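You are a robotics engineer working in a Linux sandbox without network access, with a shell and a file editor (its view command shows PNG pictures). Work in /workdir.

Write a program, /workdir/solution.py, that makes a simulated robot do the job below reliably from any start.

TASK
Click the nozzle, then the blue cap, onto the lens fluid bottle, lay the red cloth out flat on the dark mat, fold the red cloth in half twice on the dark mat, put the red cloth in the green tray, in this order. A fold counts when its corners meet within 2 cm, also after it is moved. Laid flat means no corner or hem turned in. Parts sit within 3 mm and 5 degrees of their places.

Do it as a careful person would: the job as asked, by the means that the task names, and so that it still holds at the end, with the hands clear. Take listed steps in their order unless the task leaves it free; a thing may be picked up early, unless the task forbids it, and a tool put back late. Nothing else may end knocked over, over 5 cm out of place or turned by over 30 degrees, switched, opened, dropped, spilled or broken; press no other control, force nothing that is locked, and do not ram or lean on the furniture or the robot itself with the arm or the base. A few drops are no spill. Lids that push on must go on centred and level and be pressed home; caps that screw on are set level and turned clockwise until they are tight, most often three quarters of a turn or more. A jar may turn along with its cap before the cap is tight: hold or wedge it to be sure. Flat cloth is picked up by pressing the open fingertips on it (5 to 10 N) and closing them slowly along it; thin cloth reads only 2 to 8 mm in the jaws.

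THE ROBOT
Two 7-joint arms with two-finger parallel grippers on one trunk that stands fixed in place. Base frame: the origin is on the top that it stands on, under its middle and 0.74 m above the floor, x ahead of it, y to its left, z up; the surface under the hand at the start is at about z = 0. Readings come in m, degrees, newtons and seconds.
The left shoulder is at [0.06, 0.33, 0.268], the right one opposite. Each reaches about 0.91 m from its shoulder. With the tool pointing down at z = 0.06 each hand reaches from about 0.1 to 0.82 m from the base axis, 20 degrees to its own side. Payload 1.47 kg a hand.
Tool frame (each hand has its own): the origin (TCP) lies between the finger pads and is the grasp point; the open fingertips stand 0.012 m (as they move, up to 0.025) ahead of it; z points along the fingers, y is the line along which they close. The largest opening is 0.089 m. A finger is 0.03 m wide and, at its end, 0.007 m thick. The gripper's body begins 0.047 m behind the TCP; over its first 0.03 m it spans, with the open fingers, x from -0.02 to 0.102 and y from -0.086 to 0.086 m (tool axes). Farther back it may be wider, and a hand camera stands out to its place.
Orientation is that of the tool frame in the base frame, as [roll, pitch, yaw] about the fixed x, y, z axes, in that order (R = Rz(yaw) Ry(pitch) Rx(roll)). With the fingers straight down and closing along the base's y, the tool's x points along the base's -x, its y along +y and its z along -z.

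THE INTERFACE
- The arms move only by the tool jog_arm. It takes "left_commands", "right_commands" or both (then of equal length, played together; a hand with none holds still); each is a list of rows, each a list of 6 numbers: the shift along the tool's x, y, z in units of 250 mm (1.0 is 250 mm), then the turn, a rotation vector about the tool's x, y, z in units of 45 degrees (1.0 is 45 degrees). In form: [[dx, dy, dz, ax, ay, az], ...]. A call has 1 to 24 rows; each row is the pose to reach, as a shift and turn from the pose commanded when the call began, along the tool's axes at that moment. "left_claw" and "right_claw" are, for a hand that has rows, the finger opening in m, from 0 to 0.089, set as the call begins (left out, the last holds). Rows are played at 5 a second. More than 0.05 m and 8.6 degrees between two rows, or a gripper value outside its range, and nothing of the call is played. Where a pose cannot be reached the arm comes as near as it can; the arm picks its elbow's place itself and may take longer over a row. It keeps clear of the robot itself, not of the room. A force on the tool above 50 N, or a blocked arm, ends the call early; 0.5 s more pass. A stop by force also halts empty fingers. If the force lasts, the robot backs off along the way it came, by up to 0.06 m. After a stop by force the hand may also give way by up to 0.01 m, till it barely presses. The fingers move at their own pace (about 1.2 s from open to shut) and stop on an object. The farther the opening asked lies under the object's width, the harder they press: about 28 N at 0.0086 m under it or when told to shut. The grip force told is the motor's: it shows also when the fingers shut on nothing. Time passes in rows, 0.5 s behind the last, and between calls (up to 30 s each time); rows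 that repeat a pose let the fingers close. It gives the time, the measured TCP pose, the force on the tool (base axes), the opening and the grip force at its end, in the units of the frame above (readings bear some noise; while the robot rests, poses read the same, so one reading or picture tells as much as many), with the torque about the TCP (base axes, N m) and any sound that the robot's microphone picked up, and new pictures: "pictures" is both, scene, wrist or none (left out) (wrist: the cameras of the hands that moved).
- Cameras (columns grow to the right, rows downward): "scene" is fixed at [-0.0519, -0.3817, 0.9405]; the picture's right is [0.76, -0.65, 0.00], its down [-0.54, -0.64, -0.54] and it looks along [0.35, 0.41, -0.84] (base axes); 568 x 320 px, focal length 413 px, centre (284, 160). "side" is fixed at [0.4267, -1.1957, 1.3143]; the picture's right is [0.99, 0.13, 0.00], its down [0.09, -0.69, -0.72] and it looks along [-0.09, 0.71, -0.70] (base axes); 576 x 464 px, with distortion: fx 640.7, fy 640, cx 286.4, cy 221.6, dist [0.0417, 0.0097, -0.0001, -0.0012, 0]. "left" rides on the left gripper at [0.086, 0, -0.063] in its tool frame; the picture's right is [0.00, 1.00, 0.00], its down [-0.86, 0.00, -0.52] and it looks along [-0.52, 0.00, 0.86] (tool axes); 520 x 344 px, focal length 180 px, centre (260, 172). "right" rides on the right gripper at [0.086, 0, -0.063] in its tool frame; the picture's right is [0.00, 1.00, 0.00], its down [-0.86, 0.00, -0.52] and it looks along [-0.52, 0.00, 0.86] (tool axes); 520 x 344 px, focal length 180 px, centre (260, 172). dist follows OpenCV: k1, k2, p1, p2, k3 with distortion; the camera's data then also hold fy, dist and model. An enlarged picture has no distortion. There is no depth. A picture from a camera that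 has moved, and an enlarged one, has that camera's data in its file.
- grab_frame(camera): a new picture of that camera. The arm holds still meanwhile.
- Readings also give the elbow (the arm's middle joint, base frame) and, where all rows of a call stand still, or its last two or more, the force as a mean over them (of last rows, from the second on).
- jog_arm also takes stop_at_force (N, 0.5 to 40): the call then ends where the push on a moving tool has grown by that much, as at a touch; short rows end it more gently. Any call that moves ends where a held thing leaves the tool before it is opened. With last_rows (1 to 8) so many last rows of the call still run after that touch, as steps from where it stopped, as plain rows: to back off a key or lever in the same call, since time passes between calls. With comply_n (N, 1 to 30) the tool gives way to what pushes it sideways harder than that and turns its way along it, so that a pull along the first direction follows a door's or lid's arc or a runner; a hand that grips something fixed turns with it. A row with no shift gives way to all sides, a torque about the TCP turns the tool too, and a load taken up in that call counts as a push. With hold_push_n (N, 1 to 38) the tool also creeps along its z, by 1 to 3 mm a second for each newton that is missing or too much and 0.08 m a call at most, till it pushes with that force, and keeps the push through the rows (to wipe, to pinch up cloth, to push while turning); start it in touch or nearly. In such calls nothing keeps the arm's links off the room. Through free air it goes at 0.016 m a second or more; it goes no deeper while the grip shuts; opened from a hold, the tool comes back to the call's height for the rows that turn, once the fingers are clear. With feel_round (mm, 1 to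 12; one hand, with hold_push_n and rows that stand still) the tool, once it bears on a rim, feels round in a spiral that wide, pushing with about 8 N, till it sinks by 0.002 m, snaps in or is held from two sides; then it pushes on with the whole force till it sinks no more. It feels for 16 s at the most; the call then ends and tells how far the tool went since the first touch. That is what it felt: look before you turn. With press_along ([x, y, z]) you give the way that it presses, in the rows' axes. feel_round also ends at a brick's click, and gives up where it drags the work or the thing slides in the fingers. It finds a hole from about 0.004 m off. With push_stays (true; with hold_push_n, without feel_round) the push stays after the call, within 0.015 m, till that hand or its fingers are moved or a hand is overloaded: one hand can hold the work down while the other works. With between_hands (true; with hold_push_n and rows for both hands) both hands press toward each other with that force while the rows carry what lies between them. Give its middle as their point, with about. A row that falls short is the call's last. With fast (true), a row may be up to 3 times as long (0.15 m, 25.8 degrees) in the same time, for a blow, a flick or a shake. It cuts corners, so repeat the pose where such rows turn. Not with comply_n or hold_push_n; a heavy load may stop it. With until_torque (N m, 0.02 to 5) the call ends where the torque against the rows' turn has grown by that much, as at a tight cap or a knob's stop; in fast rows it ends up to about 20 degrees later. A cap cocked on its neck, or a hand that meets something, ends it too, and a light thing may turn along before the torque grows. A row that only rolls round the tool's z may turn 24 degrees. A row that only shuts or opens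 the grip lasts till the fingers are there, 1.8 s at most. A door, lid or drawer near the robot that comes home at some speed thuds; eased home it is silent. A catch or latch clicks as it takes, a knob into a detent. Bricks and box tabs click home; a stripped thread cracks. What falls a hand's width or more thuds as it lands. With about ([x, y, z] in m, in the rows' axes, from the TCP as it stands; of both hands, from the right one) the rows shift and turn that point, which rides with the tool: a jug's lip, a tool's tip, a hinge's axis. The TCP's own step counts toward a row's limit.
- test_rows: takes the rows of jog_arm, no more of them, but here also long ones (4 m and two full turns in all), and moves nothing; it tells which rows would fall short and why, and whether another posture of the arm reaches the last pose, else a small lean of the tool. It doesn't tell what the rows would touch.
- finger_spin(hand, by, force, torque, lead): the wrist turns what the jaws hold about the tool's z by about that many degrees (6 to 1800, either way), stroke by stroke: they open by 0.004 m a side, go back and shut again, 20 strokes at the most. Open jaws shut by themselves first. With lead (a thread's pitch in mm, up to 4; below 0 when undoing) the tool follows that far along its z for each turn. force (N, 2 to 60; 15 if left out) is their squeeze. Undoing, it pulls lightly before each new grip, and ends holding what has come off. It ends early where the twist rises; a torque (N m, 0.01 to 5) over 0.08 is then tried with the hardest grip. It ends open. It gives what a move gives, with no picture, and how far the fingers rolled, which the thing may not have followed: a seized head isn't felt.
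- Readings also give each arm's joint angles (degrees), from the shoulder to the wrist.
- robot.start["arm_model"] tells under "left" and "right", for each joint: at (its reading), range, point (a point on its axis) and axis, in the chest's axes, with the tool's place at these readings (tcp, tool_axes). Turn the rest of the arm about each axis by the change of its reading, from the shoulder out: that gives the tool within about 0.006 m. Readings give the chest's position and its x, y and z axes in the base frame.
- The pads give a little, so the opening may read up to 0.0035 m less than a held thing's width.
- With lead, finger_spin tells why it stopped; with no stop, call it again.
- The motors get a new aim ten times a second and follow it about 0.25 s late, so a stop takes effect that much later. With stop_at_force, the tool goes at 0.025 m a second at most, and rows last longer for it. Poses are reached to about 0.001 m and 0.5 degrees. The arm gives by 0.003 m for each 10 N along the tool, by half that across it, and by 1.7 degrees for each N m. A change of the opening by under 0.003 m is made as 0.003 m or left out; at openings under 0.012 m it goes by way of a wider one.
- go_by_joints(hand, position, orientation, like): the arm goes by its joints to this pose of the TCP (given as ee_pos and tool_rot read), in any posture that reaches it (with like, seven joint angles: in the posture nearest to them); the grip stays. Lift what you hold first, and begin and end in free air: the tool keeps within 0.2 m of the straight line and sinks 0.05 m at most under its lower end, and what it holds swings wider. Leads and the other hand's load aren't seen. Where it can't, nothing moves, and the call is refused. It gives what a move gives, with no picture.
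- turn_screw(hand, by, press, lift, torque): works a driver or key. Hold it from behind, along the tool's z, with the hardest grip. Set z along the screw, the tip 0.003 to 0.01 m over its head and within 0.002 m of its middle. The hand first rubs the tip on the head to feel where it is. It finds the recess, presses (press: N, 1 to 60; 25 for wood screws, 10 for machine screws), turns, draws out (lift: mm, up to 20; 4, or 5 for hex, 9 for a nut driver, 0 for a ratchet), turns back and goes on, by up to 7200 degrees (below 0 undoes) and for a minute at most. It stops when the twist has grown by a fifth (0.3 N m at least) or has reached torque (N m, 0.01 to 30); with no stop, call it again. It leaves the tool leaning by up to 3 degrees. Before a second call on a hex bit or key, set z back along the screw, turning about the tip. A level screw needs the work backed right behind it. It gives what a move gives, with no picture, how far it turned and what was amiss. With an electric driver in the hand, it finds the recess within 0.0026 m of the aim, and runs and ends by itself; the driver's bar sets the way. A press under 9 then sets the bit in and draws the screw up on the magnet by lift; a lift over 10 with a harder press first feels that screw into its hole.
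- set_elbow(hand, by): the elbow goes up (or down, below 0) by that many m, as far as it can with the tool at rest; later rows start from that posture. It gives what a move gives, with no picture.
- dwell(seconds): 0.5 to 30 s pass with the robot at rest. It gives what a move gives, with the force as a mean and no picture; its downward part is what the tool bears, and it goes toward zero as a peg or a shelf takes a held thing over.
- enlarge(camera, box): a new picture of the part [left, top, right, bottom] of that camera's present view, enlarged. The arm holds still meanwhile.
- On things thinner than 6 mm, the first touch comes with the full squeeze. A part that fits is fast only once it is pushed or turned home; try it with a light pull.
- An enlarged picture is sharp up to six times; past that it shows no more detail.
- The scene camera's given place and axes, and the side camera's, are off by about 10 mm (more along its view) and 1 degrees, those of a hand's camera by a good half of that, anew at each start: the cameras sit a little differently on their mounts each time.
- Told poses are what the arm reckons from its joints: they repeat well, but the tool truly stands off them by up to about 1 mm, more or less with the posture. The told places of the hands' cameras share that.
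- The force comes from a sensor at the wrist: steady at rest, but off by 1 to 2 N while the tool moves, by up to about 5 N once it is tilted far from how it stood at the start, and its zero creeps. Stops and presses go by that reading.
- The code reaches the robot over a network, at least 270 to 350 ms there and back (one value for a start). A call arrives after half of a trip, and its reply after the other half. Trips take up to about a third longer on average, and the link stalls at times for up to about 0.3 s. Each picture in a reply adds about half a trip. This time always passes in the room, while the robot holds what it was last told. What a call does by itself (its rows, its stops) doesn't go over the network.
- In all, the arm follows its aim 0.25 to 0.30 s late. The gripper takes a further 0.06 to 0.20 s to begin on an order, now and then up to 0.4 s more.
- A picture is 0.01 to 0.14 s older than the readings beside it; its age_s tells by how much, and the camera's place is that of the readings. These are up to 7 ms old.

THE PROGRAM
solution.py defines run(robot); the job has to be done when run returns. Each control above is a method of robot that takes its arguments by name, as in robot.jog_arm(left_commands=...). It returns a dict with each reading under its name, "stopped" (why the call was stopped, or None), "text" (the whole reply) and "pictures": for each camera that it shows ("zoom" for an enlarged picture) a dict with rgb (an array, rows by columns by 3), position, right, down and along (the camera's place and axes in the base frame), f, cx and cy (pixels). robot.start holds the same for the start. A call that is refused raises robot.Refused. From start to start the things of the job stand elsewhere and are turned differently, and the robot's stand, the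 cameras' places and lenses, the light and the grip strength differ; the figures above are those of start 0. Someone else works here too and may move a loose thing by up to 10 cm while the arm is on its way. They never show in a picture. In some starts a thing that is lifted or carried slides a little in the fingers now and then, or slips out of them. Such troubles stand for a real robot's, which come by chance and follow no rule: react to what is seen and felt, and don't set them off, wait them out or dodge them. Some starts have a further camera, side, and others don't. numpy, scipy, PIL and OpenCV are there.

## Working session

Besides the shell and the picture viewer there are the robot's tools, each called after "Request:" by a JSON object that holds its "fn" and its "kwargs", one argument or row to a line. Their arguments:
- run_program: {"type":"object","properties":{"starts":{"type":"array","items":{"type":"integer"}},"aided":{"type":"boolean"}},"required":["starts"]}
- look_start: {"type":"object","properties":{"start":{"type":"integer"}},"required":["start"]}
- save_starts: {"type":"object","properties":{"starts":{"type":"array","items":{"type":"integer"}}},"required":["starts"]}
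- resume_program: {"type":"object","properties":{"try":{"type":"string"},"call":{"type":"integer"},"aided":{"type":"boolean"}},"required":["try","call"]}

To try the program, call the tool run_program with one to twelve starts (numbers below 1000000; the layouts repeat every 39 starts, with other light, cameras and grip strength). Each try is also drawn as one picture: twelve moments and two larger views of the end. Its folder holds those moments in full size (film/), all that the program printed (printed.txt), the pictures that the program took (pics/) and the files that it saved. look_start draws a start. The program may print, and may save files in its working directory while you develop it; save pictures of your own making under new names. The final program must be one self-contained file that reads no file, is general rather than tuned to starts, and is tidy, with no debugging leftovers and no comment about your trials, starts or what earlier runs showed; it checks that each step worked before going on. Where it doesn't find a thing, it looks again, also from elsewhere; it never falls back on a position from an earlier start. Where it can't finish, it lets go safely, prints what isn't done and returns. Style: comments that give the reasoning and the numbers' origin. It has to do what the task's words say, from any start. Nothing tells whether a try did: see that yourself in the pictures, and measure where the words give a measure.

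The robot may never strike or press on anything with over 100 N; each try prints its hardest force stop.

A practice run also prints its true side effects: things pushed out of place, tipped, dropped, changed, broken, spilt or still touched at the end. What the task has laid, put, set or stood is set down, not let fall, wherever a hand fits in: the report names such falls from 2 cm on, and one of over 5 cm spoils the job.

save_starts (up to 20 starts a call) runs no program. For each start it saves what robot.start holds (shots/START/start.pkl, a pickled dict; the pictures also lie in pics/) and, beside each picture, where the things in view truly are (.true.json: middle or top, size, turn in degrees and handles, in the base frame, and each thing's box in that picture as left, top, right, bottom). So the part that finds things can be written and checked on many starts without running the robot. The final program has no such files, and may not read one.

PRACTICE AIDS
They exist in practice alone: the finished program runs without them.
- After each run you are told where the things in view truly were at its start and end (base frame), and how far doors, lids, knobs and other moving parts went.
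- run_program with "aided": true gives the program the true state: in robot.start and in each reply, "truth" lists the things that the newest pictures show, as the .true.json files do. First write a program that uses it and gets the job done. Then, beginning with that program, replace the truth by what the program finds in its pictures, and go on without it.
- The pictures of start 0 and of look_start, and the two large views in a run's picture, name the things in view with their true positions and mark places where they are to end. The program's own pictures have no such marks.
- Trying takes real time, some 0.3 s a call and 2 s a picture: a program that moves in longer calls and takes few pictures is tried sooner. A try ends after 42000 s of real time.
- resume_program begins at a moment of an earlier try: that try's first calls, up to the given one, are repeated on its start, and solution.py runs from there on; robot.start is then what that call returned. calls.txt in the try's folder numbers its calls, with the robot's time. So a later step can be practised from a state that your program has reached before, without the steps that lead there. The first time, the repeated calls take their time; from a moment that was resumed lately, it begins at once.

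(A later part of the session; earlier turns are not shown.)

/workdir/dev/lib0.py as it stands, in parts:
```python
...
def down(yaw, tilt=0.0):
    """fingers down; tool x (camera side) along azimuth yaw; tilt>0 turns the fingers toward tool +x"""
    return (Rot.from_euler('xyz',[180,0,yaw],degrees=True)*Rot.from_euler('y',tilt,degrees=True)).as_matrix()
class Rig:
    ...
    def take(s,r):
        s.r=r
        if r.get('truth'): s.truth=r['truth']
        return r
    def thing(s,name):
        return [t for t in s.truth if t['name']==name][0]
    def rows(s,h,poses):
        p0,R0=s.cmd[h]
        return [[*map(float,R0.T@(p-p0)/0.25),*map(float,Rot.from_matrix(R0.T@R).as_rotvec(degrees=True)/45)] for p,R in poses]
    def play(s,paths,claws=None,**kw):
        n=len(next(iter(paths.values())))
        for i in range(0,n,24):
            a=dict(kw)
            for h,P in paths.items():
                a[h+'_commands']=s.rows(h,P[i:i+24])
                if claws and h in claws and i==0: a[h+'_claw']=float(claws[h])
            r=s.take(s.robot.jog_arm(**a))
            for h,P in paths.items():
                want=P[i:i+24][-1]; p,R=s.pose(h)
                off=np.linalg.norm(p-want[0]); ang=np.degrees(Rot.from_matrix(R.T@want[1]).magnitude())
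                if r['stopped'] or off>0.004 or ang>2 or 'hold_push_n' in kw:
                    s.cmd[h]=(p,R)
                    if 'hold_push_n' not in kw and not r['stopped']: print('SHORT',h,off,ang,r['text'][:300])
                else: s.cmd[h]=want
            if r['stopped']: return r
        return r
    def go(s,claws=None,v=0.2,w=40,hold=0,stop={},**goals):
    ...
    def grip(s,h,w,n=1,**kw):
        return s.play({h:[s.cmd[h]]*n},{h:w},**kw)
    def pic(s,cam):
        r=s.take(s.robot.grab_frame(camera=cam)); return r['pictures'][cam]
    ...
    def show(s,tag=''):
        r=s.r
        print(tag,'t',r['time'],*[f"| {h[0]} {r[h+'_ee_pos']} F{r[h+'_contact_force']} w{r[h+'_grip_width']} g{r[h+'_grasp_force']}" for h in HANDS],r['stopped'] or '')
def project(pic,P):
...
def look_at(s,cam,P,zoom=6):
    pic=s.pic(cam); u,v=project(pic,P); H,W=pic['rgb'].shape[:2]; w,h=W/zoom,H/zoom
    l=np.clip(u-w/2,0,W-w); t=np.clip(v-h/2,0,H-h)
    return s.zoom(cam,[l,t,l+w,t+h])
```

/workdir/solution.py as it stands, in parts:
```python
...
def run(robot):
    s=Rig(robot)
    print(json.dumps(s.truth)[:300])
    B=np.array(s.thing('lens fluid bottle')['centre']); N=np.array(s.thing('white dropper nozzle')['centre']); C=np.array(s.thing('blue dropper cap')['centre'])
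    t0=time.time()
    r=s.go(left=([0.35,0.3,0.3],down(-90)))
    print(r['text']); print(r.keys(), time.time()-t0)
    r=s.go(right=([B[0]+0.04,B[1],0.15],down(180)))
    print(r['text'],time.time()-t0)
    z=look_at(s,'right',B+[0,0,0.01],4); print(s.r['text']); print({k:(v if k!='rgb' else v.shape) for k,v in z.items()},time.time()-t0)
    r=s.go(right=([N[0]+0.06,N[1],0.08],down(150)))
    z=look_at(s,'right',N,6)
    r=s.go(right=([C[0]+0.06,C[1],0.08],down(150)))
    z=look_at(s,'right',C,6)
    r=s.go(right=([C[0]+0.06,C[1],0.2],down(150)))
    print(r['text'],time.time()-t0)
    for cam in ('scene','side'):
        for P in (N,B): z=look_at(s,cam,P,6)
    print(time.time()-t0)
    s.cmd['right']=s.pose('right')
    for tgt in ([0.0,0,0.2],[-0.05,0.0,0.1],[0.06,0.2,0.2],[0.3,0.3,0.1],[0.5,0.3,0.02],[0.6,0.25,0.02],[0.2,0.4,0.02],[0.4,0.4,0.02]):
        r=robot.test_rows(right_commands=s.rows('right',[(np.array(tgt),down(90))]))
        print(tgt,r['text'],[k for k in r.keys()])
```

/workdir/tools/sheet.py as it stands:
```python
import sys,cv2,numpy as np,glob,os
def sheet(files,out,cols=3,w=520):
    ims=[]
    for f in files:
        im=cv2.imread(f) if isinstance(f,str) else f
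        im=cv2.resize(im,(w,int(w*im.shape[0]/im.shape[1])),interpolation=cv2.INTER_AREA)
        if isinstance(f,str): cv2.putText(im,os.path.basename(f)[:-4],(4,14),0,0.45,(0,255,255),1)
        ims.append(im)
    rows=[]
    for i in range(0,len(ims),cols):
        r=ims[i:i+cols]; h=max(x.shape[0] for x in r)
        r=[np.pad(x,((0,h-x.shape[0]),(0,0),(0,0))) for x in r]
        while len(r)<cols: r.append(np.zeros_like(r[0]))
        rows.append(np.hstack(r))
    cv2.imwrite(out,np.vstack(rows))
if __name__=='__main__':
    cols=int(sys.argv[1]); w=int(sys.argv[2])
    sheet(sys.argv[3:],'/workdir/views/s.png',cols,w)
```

View /workdir/views/s.png

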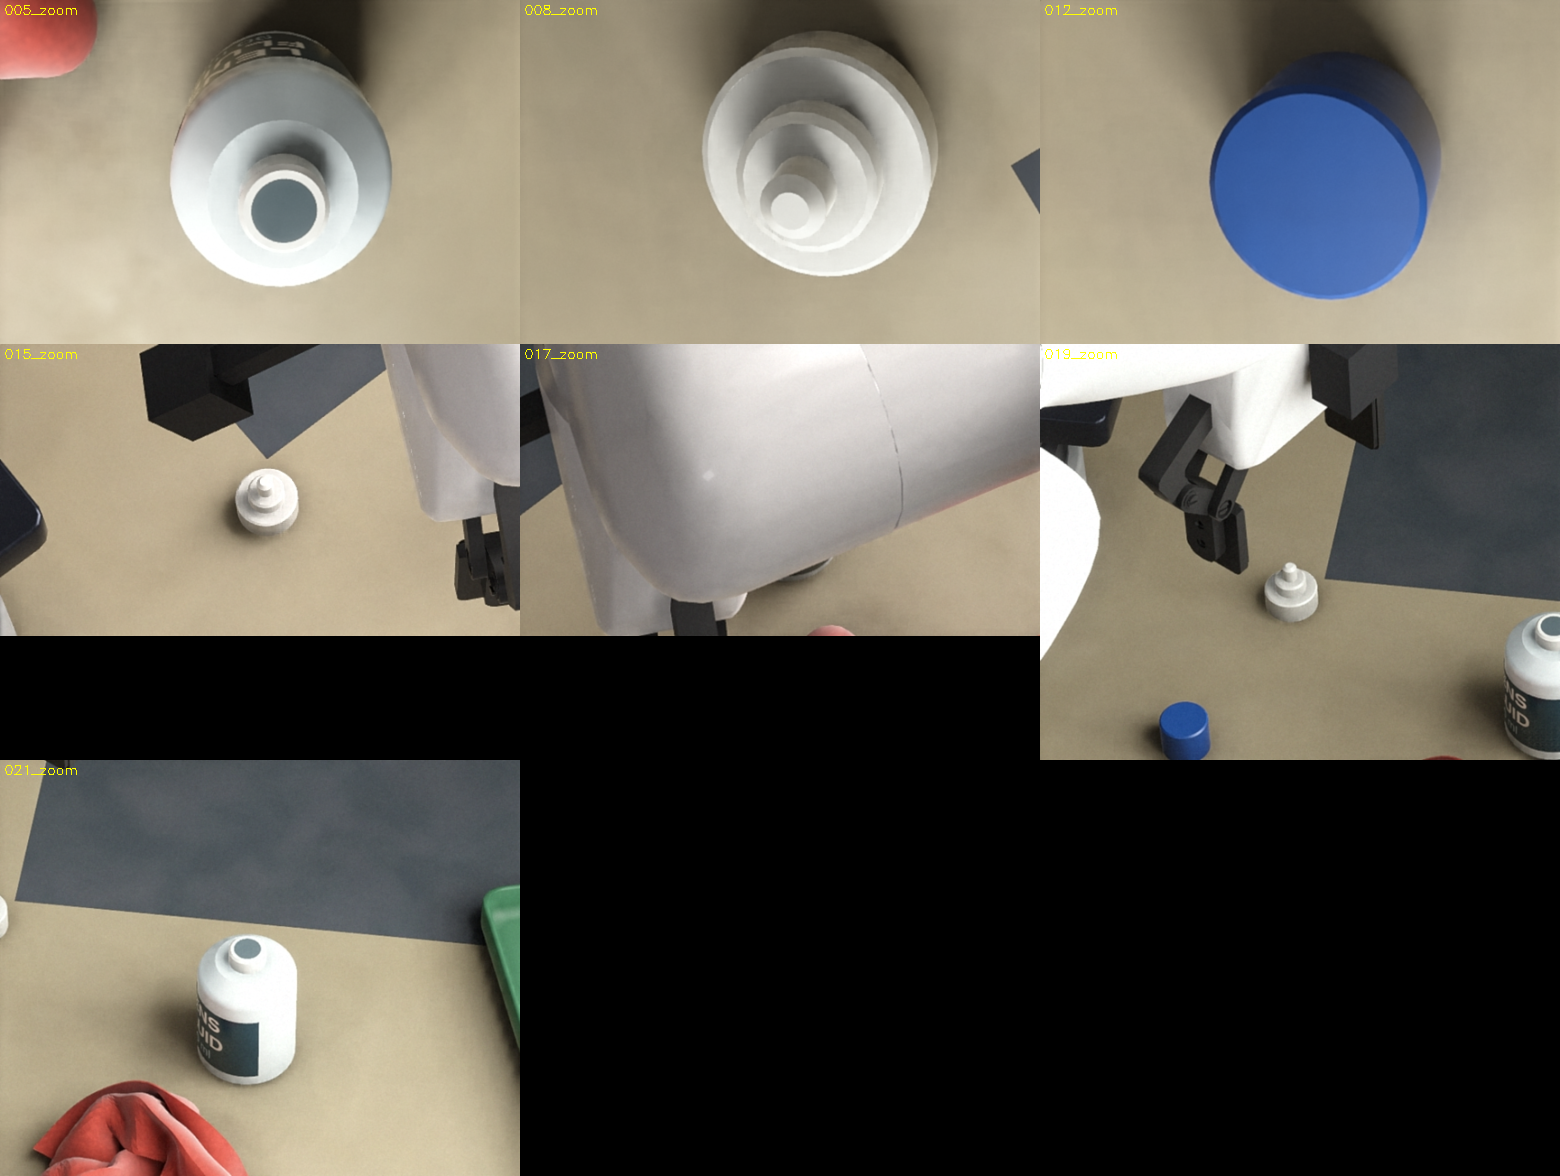

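```bash
cd /workdir; python3 - <<'E'
import re
s=open('dev/lib0.py').read()
s=s.replace("        s.r=r\n        if r.get","        if 'left_ee_pos' in r: s.r=r\n        if r.get")
open('dev/lib0.py','w').write(s)
E
cat > dev/e2.py <<'E'
def run(robot):
    s=Rig(robot)
    B=np.array(s.thing('lens fluid bottle')['centre']); N=np.array(s.thing('white dropper nozzle')['centre']); C=np.array(s.thing('blue dropper cap')['centre'])
    for tgt in ([0.0,0,0.2],[-0.05,0.0,0.1],[0.06,0.2,0.2],[0.3,0.3,0.1],[0.5,0.3,0.02],[0.6,0.25,0.02],[0.2,0.4,0.02],[0.4,0.4,0.02]):
        r=robot.test_rows(right_commands=s.rows('right',[(np.array(tgt),down(90))]))
        print(tgt,r['text'],[k for k in r.keys()])
    s.go(left=([0.35,0.3,0.3],down(-90)))
    R=down(60)
    for P,zg,top in ((N,0.026,0.074),(C,0.028,0.093)):
        s.go(right=([P[0],P[1],0.15],R),claws={'right':0.05}); s.show('above')
        s.go(right=([P[0],P[1],zg],R),v=0.1,hold=2); s.show('at')
        s.pic('right')
        s.grip('right',0.0); s.show('shut'); s.pic('right')
        s.go(right=[([P[0],P[1],0.15],R),([B[0],B[1],0.15],R),([B[0],B[1],top+zg+0.008],R)],v=0.15,hold=2); s.show('over')
        s.pic('right'); look_at(s,'side',B+[0,0,0.04])
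        r=s.go(right=([B[0],B[1],top+zg-0.03],R),v=0.01,stop=dict(stop_at_force=3)); s.show('touch'); print(r['text'][-300:])
        look_at(s,'side',B+[0,0,0.04])
        for F in (8,15,25,36):
            r=s.play({'right':[s.cmd['right']]*6},hold_push_n=F); s.show(f'push {F}'); print([ (k,r[k]) for k in r if 'sound' in k or 'hear' in k], r['text'][:100].replace('\n',' / '),'...', r['text'][-200:].replace('\n',' / '))
        look_at(s,'side',B+[0,0,0.04])
        s.grip('right',0.05); s.show('open')
        s.go(right=([B[0],B[1],0.18],R),v=0.1)
        look_at(s,'side',B+[0,0,0.04]); look_at(s,'right',B+[0,0,0.04],4)
        print([t for t in s.truth if t['name'] in ('lens fluid bottle','white dropper nozzle','blue dropper cap')])
E
cat dev/lib0.py dev/e2.py > solution.py
```

```text
(no output)
```

Request:
{"fn": "run_program", "kwargs": {
  "starts": [0],
  "aided": true
}}

```text
start 0: the program ran to its end; ended at 81 s after 58 calls; force stops 0; side effects: none; picture: runs/004_start0/film.png
truly, at the start (base frame, m): lens fluid bottle middle [0.31, -0.103, 0.037], turned -63.0 degrees; white dropper nozzle middle [0.166, -0.038, 0.014], turned 156.0 degrees; blue dropper cap middle [0.131, -0.139, 0.01], turned -75.0 degrees; red cloth middle [0.303, -0.249, 0.016], its own corners [[0.217, -0.185, 0.01], [0.269, -0.231, 0.001], [0.283, -0.377, 0.001], [0.428, -0.242, 0.001]], 31% lying open; dark mat top [0.405, 0.23, 0.0], turned 90.0 degrees; cloth tray top [0.554, -0.075, 0.004], turned -73.0 degrees; green tray middle [0.554, -0.075, 0.011], turned -73.0 degrees; pegged wooden platter middle [0.305, -0.57, 0.019], turned -90.0 degrees
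truly, at the end (base frame, m): lens fluid bottle middle [0.313, -0.087, 0.037], turned -71.0 degrees; white dropper nozzle middle [0.264, -0.052, 0.014], turned 146.0 degrees; blue dropper cap middle [0.304, -0.191, 0.012], turned -59.0 degrees; red cloth middle [0.302, -0.25, 0.016], its own corners [[0.213, -0.19, 0.008], [0.268, -0.233, 0.001], [0.283, -0.377, 0.001], [0.429, -0.242, 0.001]], 31% lying open; dark mat top [0.405, 0.23, 0.0], turned 90.0 degrees; cloth tray top [0.554, -0.075, 0.004], turned -73.0 degrees; green tray middle [0.554, -0.075, 0.011], turned -73.0 degrees; folded green t-shirt middle [0.305, 0.601, 0.03], turned -89.0 degrees; folded orange t-shirt middle [0.311, 0.607, 0.01], turned -91.0 degrees
 0.4099] / right joints allow a turn about the tool's z of: [180.0, -210.0] / chest position: [0.0001, -0.0, 0.2678] / chest axes: [[1.0, 0.0, 0.0001], [0.0, 1.0, 0.0], [-0.0001, 0.0, 1.0]]
push 15 t 68.6 | l [0.3495, 0.2997, 0.3] F[0.2, 0.1, 0.4] w0.0889 g0.0 | r [0.3111, -0.101, 0.101] F[-0.6, -1.9, 13.3] w0.023 g28.4 
[] time: 68.6 / left_ee_pos: [0.3495, 0.2997, 0.3] / left_tool_rot: [-179.9, -0.1, -90.3] / left_contact_forc ... ow: [0.242, -0.518, 0.41] / right joints allow a turn about the tool's z of: [180.0, -210.0] / chest position: [0.0001, -0.0, 0.2678] / chest axes: [[1.0, 0.0, 0.0001], [0.0, 1.0, 0.0], [-0.0001, 0.0, 1.0]]
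push 25 t 70.7 | l [0.3494, 0.2997, 0.3001] F[0.1, 0.0, 0.3] w0.0889 g0.0 | r [0.3113, -0.1005, 0.1006] F[-2.9, -6.0, 25.4] w0.023 g28.4 
[] time: 70.7 / left_ee_pos: [0.3494, 0.2997, 0.3001] / left_tool_rot: [-179.9, -0.1, -90.3] / left_contact_f ... .2419, -0.5169, 0.41] / right joints allow a turn about the tool's z of: [180.0, -210.0] / chest position: [0.0, -0.0, 0.2678] / chest axes: [[1.0, 0.0, 0.0003], [0.0, 1.0, -0.0001], [-0.0003, 0.0001, 1.0]]
push 36 t 72.8 | l [0.3494, 0.2997, 0.3001] F[0.4, -0.2, 0.3] w0.0889 g0.1 | r [0.3119, -0.0996, 0.0978] F[-3.6, -7.8, 34.5] w0.023 g28.2 
[] time: 72.8 / left_ee_pos: [0.3494, 0.2997, 0.3001] / left_tool_rot: [-179.8, -0.1, -90.3] / left_contact_f ... 0.243, -0.5169, 0.41] / right joints allow a turn about the tool's z of: [180.0, -210.0] / chest position: [0.0, -0.0, 0.2678] / chest axes: [[1.0, 0.0, 0.0004], [0.0, 1.0, -0.0001], [-0.0004, 0.0001, 1.0]]
open t 76.4 | l [0.3495, 0.2997, 0.3] F[0.1, 0.0, 0.3] w0.0889 g0.1 | r [0.3117, -0.0986, 0.0985] F[0.0, -0.5, -0.1] w0.0497 g0.1 
SHORT right 0.015357734207883668 0.5741518839457046 time: 78.3
left_ee_pos: [0.3495, 0.2997, 0.3]
left_tool_rot: [-179.9, -0.1, -90.3]
left_contact_force: [0.1, 0.0, 0.3]
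left_wrist_torque: [0.01, 0.01, 0.0]
left_grip_width: 0.0889
left_grasp_force: 0.1
left_joint angles: [5.4, -37.4, 0.4, 137.9, 0.3, 79.4, -84.6]
left_elbow: [-0.0761, 0.3428, 0.5331
[{'name': 'lens fluid bottle', 'centre': [0.313, -0.087, 0.037], 'size': [0.048, 0.048, 0.074], 'yaw': -71.0, 'tilt': 0, 'foot_top_z': [0.0, 0.074]}, {'name': 'white dropper nozzle', 'centre': [0.264, -0.052, 0.014], 'size': [0.027, 0.027, 0.028], 'yaw': 146.0, 'tilt': 0, 'foot_top_z': [0.0, 0.028]}, {'name': 'blue dropper cap', 'centre': [0.304, -0.191, 0.012], 'size': [0.024, 0.024, 0.02], 'yaw': -59.0, 'tilt': 90, 'foot_top_z': [-0.004, 0.029]}]
```

```bash
cd /workdir; cut -c1-260 runs/004_start0/printed.txt | grep -v '^\[\] time' | head -70; python3 tools/sheet.py 4 400 runs/004_start0/pics/0[0-9][0-9]_{zoom,right}.png
```

```text
[0.0, 0, 0.2] right hand would fall short: row 1 (row 1: the arm would meet the robot's body; short by 0.045 m and 8.0 degrees; no clear posture reaches the last pose from here) ['stopped', 'text', 'right hand would fall short', 'truth', 'pictures']
[-0.05, 0.0, 0.1] right hand would fall short: row 1 (row 1: the arm would meet the robot's body; short by 0.083 m and 14.0 degrees; no clear posture reaches the last pose from here) ['stopped', 'text', 'right hand would fall short', 'truth', 'pictures']
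[0.06, 0.2, 0.2] right hand would fall short: row 1 (row 1: the arm would meet the other arm; short by 0.094 m and 15.0 degrees; no clear posture reaches the last pose from here) ['stopped', 'text', 'right hand would fall short', 'truth', 'pictures']
[0.3, 0.3, 0.1] right hand would fall short: row 1 (row 1: the arm would meet the other arm; short by 0.319 m and 47.0 degrees; another posture of the arm reaches the last pose) ['stopped', 'text', 'right hand would fall short', 'truth', 'pictures']
[0.5, 0.3, 0.02] right hand would fall short: row 1 (row 1: the arm would meet the other arm; short by 0.398 m and 54.0 degrees; no clear posture reaches the last pose from here; it does with the tool turned by [21.0, -21.0, 0.0] degrees about the base axes) [
[0.6, 0.25, 0.02] right hand would fall short: row 1 (row 1: the arm would meet the other arm; short by 0.372 m and 52.0 degrees; no clear posture reaches the last pose from here) ['stopped', 'text', 'right hand would fall short', 'truth', 'pictures']
[0.2, 0.4, 0.02] right hand would fall short: row 1 (row 1: the arm would meet the robot's body; short by 0.08 m and 10.0 degrees; no clear posture reaches the last pose from here) ['stopped', 'text', 'right hand would fall short', 'truth', 'pictures']
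[0.4, 0.4, 0.02] right hand would fall short: row 1 (row 1: the arm would meet the other arm; short by 0.457 m and 56.0 degrees; no clear posture reaches the last pose from here) ['stopped', 'text', 'right hand would fall short', 'truth', 'pictures']
above t 10.1 | l [0.3494, 0.2996, 0.2999] F[0.1, 0.1, 0.2] w0.0889 g0.1 | r [0.1659, -0.0387, 0.1496] F[-0.2, -0.4, -0.1] w0.05 g0.1 
at t 12.8 | l [0.3494, 0.2996, 0.2999] F[0.3, 0.2, 0.2] w0.0889 g0.1 | r [0.1658, -0.0384, 0.0258] F[-0.1, -0.1, 0.0] w0.05 g0.1 
shut t 15.3 | l [0.3494, 0.2996, 0.2999] F[0.4, 0.1, 0.2] w0.0889 g0.1 | r [0.1658, -0.0383, 0.0259] F[-0.1, -0.1, 0.3] w0.0266 g27.8 
over t 18.7 | l [0.3494, 0.2996, 0.2999] F[0.3, 0.3, 0.3] w0.0889 g0.0 | r [0.2979, -0.098, 0.1499] F[0.1, -0.2, -0.2] w0.0 g20.2 stopped in row 11 (right hand): the held thing left the tool; the commanded pose is now the measured one
touch t 27.9 | l [0.3494, 0.2996, 0.2999] F[0.3, 0.2, 0.2] w0.0889 g0.0 | r [0.3066, -0.1016, 0.0981] F[0.0, -0.2, 0.2] w0.0 g20.8 stopped in row 5 (right hand): the force on the tool changed by as much as was asked; the commanded pose now lies on the row's li
ut the tool's z of: [200.0, -200.0]
chest position: [0.0001, -0.0, 0.2678]
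chest axes: [[1.0, 0.0, 0.0], [0.0, 1.0, 0.0], [0.0, 0.0, 1.0]]
stopped in row 5 (right hand): the force on the tool changed by as much as was asked; the commanded pose now lies on the row's line, as far along as the tool got
push 8 t 31.0 | l [0.3494, 0.2996, 0.2999] F[0.2, 0.3, 0.3] w0.0889 g0.1 | r [0.3074, -0.1006, 0.0979] F[-0.3, -2.8, 8.6] w0.0 g21.6 
push 15 t 33.1 | l [0.3494, 0.2996, 0.3] F[0.2, 0.1, 0.1] w0.0889 g0.0 | r [0.308, -0.0996, 0.0979] F[-1.9, -4.0, 14.9] w0.0 g21.6 
push 25 t 35.2 | l [0.3494, 0.2996, 0.3] F[0.2, 0.1, 0.2] w0.0889 g0.0 | r [0.3084, -0.0992, 0.0977] F[-4.1, -5.9, 24.0] w0.0 g22.6 
push 36 t 37.3 | l [0.3493, 0.2996, 0.3] F[0.1, 0.2, 0.3] w0.0889 g0.0 | r [0.3115, -0.0965, 0.0975] F[-4.6, -5.3, 35.6] w0.0 g21.9 
open t 41.2 | l [0.3494, 0.2996, 0.2999] F[0.2, 0.1, 0.2] w0.0889 g0.0 | r [0.3119, -0.0959, 0.0986] F[-0.2, -0.4, 2.1] w0.0504 g0.1 
SHORT right 0.01903733174580934 1.0816619609437748 time: 43.1
left_ee_pos: [0.3494, 0.2996, 0.2999]
left_tool_rot: [-179.9, -0.1, -90.3]
left_contact_force: [0.2, 0.3, 0.2]
left_wrist_torque: [-0.04, 0.02, 0.0]
left_grip_width: 0.0889
left_grasp_force: 0.0
left_joint angles: [5.4, -37.4, 0.4, 137.9, 0.3, 79.4, -84.6]
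left_elbow: [-0.0761, 0.3428, 0.
[{'name': 'lens fluid bottle', 'centre': [0.312, -0.089, 0.037], 'size': [0.048, 0.048, 0.074], 'yaw': -70.0, 'tilt': 0, 'foot_top_z': [0.0, 0.074]}, {'name': 'white dropper nozzle', 'centre': [0.264, -0.052, 0.014], 'size': [0.027, 0.027, 0.028], 'yaw': 146.0
above t 47.2 | l [0.3495, 0.2996, 0.3] F[0.3, 0.5, 0.1] w0.0889 g0.1 | r [0.1304, -0.1382, 0.1495] F[0.0, -0.4, 0.0] w0.05 g0.1 
at t 50.9 | l [0.3495, 0.2997, 0.3] F[0.1, 0.2, -0.1] w0.0889 g0.1 | r [0.1308, -0.1382, 0.0276] F[-0.1, -0.2, 0.0] w0.05 g0.1 
shut t 53.1 | l [0.3495, 0.2997, 0.3] F[0.2, 0.0, -0.1] w0.0889 g0.1 | r [0.1308, -0.1382, 0.0276] F[-0.1, -0.2, 0.1] w0.023 g27.9 
over t 57.5 | l [0.3495, 0.2997, 0.3] F[-0.1, 0.2, 0.3] w0.0889 g0.0 | r [0.3096, -0.1018, 0.1288] F[-0.1, -0.3, -0.1] w0.023 g27.7 
touch t 63.4 | l [0.3495, 0.2997, 0.3] F[0.1, 0.1, 0.4] w0.0889 g0.1 | r [0.3102, -0.1019, 0.1015] F[-0.2, -0.1, 0.4] w0.023 g28.4 stopped in row 17 (right hand): the force on the tool changed by as much as was asked; the commanded pose now lies on the row's l
t the tool's z of: [180.0, -210.0]
chest position: [0.0001, -0.0, 0.2678]
chest axes: [[1.0, 0.0, 0.0], [0.0, 1.0, 0.0], [0.0, 0.0, 1.0]]
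stopped in row 17 (right hand): the force on the tool changed by as much as was asked; the commanded pose now lies on the row's line, as far along as the tool got
push 8 t 66.5 | l [0.3495, 0.2997, 0.3] F[0.4, 0.1, 0.1] w0.0889 g0.1 | r [0.3109, -0.1014, 0.1013] F[-0.8, -1.9, 9.0] w0.023 g28.2 
push 15 t 68.6 | l [0.3495, 0.2997, 0.3] F[0.2, 0.1, 0.4] w0.0889 g0.0 | r [0.3111, -0.101, 0.101] F[-0.6, -1.9, 13.3] w0.023 g28.4 
push 25 t 70.7 | l [0.3494, 0.2997, 0.3001] F[0.1, 0.0, 0.3] w0.0889 g0.0 | r [0.3113, -0.1005, 0.1006] F[-2.9, -6.0, 25.4] w0.023 g28.4 
push 36 t 72.8 | l [0.3494, 0.2997, 0.3001] F[0.4, -0.2, 0.3] w0.0889 g0.1 | r [0.3119, -0.0996, 0.0978] F[-3.6, -7.8, 34.5] w0.023 g28.2 
open t 76.4 | l [0.3495, 0.2997, 0.3] F[0.1, 0.0, 0.3] w0.0889 g0.1 | r [0.3117, -0.0986, 0.0985] F[0.0, -0.5, -0.1] w0.0497 g0.1 
SHORT right 0.015357734207883668 0.5741518839457046 time: 78.3
left_ee_pos: [0.3495, 0.2997, 0.3]
left_tool_rot: [-179.9, -0.1, -90.3]
left_contact_force: [0.1, 0.0, 0.3]
left_wrist_torque: [0.01, 0.01, 0.0]
left_grip_width: 0.0889
left_grasp_force: 0.1
left_joint angles: [5.4, -37.4, 0.4, 137.9, 0.3, 79.4, -84.6]
left_elbow: [-0.0761, 0.3428, 0.5331
[{'name': 'lens fluid bottle', 'centre': [0.313, -0.087, 0.037], 'size': [0.048, 0.048, 0.074], 'yaw': -71.0, 'tilt': 0, 'foot_top_z': [0.0, 0.074]}, {'name': 'white dropper nozzle', 'centre': [0.264, -0.052, 0.014], 'size': [0.027, 0.027, 0.028], 'yaw': 146.0
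```

View /workdir/views/s.png

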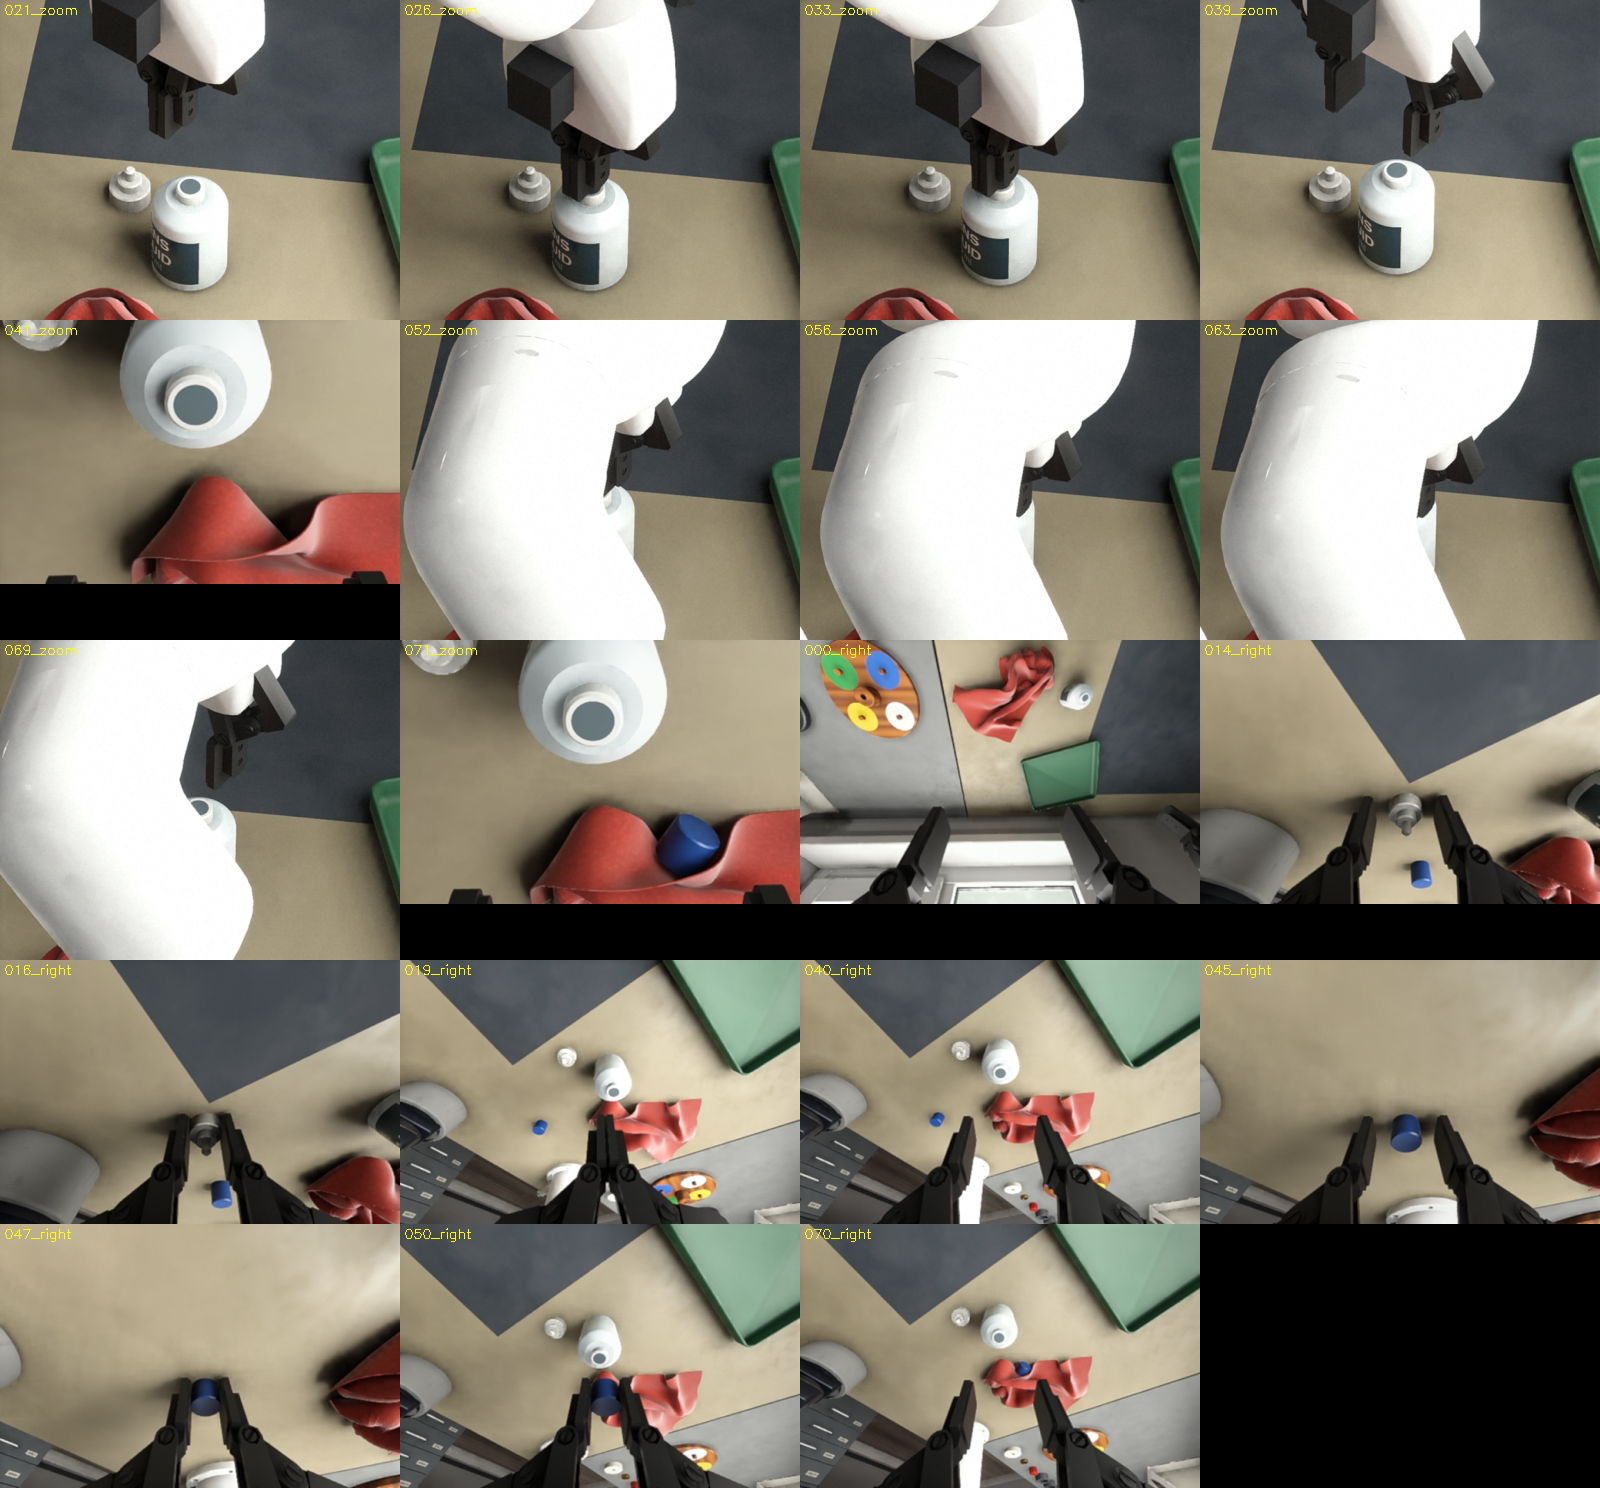

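```bash
cd /workdir; python3 - <<'E'
s=open('dev/lib0.py').read()
s=s.replace("print('SHORT',h,off,ang,r['text'][:300])","print('SHORT',h,round(off,4),round(ang,1),p,want[0],extra(r))")
s=s.replace("r['stopped'] or '')","extra(r)[:200])")
s+='''
def extra(r):
    return ' / '.join(l for l in r['text'].split('\\n') if not l.startswith(('time','left_','right_','chest')) and 'joints allow' not in l)
def cloth(s,tag=''):
    s.pic('side' if 'side' in s.robot.start['pictures'] else 'scene'); t=s.thing('red cloth'); print(tag,'CLOTH',t['own_corners'],t['lies_open'],t['top_z']); return np.array(t['own_corners'])
def lookR(frm,at,up=(0,0,1)):
    """tool orientation whose camera looks along at-frm; picture upright if up given"""
    a=np.array(at,float)-frm; a/=np.linalg.norm(a); r=np.cross(a,up); r/=np.linalg.norm(r); d=np.cross(a,r)
    C=np.stack([r,d,a],1); Ct=np.array([[0,1,0],[-0.8556,0,-0.5177],[-0.5177,0,0.8556]]).T
    R=C@Ct.T; U,_,V=np.linalg.svd(R); R=U@V
    return np.array(frm,float)-R@[0.086,0,-0.063],R
'''
open('dev/lib0.py','w').write(s)
E
cat > dev/e3.py <<'E'
def run(robot):
    s=Rig(robot)
    t0=time.time()
    s.go(left=([0.35,0.35,0.3],down(-90)))
    c=cloth(s); P=c[3]; mid=np.array(s.thing('red cloth')['centre'])
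    R=down(90)
    s.go(right=([0.33,-0.28,0.22],R)); s.show('over'); s.pic('right'); look_at(s,'right',mid,2)
    # pinch the far corner
    g=P+(mid-P)/np.linalg.norm(mid-P)*0.025
    s.go(right=([g[0],g[1],0.06],R),claws={'right':0.04}); s.show('above')
    s.go(right=([g[0],g[1],0.0],R),v=0.025,stop=dict(stop_at_force=3)); s.show('touch'); s.pic('right')
    s.play({'right':[s.cmd['right']]*3},hold_push_n=7); s.show('press')
    s.play({'right':[s.cmd['right']]*8},{'right':0.0},hold_push_n=7); s.show('shut'); s.pic('right')
    print(time.time()-t0)
    s.go(right=([g[0],g[1],0.1],R),v=0.1); s.show('up'); s.pic('right'); cloth(s)
    s.go(right=([0.36,-0.27,0.5],R),v=0.15); s.show('up'); s.pic('right'); cloth(s)
    print(time.time()-t0)
    s.go(right=([0.40,-0.05,0.5],R),v=0.15); s.show('up'); cloth(s)
    s.take(robot.dwell(seconds=2)); cloth(s)
    p,Rl=lookR([0.40,0.33,0.35],[0.40,-0.05,0.25])
    print(p,Rot.from_matrix(Rl).as_euler('xyz',degrees=True))
    s.go(left=([0.40,0.35,0.3],down(90)));s.show()
    s.go(left=(p,Rl)); s.show('look'); s.pic('left'); look_at(s,'left',[0.4,-0.05,0.28],1.5)
    print(time.time()-t0)
E
cat dev/lib0.py dev/e3.py > solution.py
```

```text
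(no output)
```

Request:
{"fn": "run_program", "kwargs": {
  "starts": [0],
  "aided": true
}}

```text
start 0: the program ran to its end; ended at 50 s after 27 calls; force stops 0; side effects: wrap cloth is still touched; picture: runs/005_start0/film.png
truly, at the start (base frame, m): lens fluid bottle middle [0.31, -0.103, 0.037], turned -63.0 degrees; white dropper nozzle middle [0.166, -0.038, 0.014], turned 156.0 degrees; blue dropper cap middle [0.131, -0.139, 0.01], turned -75.0 degrees; red cloth middle [0.303, -0.249, 0.016], its own corners [[0.217, -0.185, 0.01], [0.269, -0.231, 0.001], [0.283, -0.377, 0.001], [0.428, -0.242, 0.001]], 31% lying open; dark mat top [0.405, 0.23, 0.0], turned 90.0 degrees; cloth tray top [0.554, -0.075, 0.004], turned -73.0 degrees; green tray middle [0.554, -0.075, 0.011], turned -73.0 degrees; pegged wooden platter middle [0.305, -0.57, 0.019], turned -90.0 degrees
truly, at the end (base frame, m): lens fluid bottle middle [0.31, -0.103, 0.037], turned -63.0 degrees; white dropper nozzle middle [0.166, -0.038, 0.014], turned 156.0 degrees; blue dropper cap middle [0.131, -0.139, 0.01], turned -75.0 degrees; red cloth middle [0.399, -0.069, 0.301], its own corners [[0.428, 0.002, 0.227], [0.356, -0.083, 0.126], [0.423, -0.036, 0.234], [0.408, -0.048, 0.462]], 15% lying open; dark mat top [0.405, 0.23, 0.0], turned 90.0 degrees; cloth tray top [0.554, -0.075, 0.004], turned -73.0 degrees; folded green t-shirt middle [0.305, 0.601, 0.03], turned -89.0 degrees
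.217, -0.185, 0.01], [0.269, -0.231, 0.001], [0.283, -0.377, 0.001], [0.428, -0.242, 0.001]] 0.31 0.052
over t 7.0 | l [0.35, 0.35, 0.2994] F[0.2, 0.4, -0.3] w0.0889 g0.1 | r [0.3304, -0.2807, 0.2203] F[0.0, -0.1, 0.1] w0.0889 g0.0 
above t 10.7 | l [0.35, 0.3502, 0.2994] F[0.2, 0.5, 0.1] w0.0889 g0.1 | r [0.4037, -0.2441, 0.0605] F[0.0, -0.2, 0.3] w0.04 g0.1 
touch t 13.5 | l [0.35, 0.35, 0.2994] F[-0.1, 0.0, 0.3] w0.0889 g0.1 | r [0.4039, -0.2435, 0.0252] F[0.1, -0.4, 1.5] w0.04 g0.1 stopped in row 9 (right hand): the force on the tool changed by as much as was asked; the commanded pose now lies on the row's line, as far along as the tool got
press t 15.5 | l [0.35, 0.35, 0.2994] F[-0.1, 0.1, 0.1] w0.0889 g0.2 | r [0.4041, -0.2434, 0.025] F[0.0, -0.5, 5.8] w0.0403 g0.5 
shut t 22.9 | l [0.35, 0.35, 0.2994] F[0.2, 0.0, -0.1] w0.0889 g0.0 | r [0.4047, -0.2429, 0.0257] F[-1.3, -1.3, 9.4] w0.0025 g4.4 
53.00317192077637
up t 25.2 | l [0.3503, 0.35, 0.2994] F[0.0, 0.0, -0.1] w0.0889 g0.0 | r [0.4024, -0.2447, 0.0975] F[-0.2, 0.2, 0.0] w0.0025 g3.9 
 CLOTH [[0.218, -0.185, 0.014], [0.269, -0.231, 0.001], [0.305, -0.388, 0.001], [0.408, -0.243, 0.06]] 0.33 0.084
up t 30.0 | l [0.3502, 0.35, 0.2994] F[0.2, -0.1, 0.0] w0.0889 g0.1 | r [0.3599, -0.2691, 0.4977] F[0.0, -0.2, -0.3] w0.0025 g3.9 
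 CLOTH [[0.39, -0.215, 0.228], [0.312, -0.303, 0.127], [0.387, -0.258, 0.233], [0.368, -0.268, 0.462]] 0.16 0.484
86.2135980129242
up t 33.5 | l [0.3502, 0.3501, 0.2994] F[0.1, -0.1, -0.2] w0.0889 g0.0 | r [0.4001, -0.0496, 0.4968] F[0.0, -0.5, -0.1] w0.0025 g3.8 
 CLOTH [[0.405, -0.011, 0.225], [0.356, -0.091, 0.127], [0.416, -0.042, 0.232], [0.408, -0.048, 0.461]] 0.15 0.483
 CLOTH [[0.426, 0.003, 0.227], [0.356, -0.088, 0.127], [0.421, -0.036, 0.233], [0.408, -0.048, 0.462]] 0.15 0.484
[0.4    0.2452 0.2853] [  0.     -73.5666  90.    ]
 t 42.9 | l [0.4002, 0.3502, 0.2996] F[0.0, 0.0, 0.0] w0.0889 g0.0 | r [0.4002, -0.0498, 0.4972] F[0.0, -0.3, -0.3] w0.0025 g3.8 
SHORT left 0.0147 25.7 [0.4004 0.2598 0.2871] [0.4    0.2452 0.2853] left hand out of reach, approached as far as the arm can: row 21 (row 21: the arm would meet the robot's body; short by 0.006 m and 10.0 degrees)
look t 48.0 | l [0.4004, 0.2598, 0.2871] F[-1.9, -1.1, -2.1] w0.0889 g0.1 | r [0.4001, -0.0498, 0.4972] F[-0.1, -0.4, -0.3] w0.0025 g4.0 left hand out of reach, approached as far as the arm can: row 21 (row 21: the arm would meet the robot's body; short by 0.006 m and 10.0 degrees)
159.18915462493896
```

```bash
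cd /workdir; ls runs/005_start0/pics/*.png | xargs -n1 basename | tr '\n' ' '; python3 tools/sheet.py 4 450 $(ls runs/005_start0/pics/*.png | grep -v /000_)
```

```text
000_left.png 000_right.png 000_scene.png 000_side.png 002_side.png 005_right.png 006_right.png 007_zoom.png 011_right.png 015_right.png 017_right.png 018_side.png 021_right.png 022_side.png 024_side.png 027_side.png 032_left.png 033_left.png 034_zoom.png 
```

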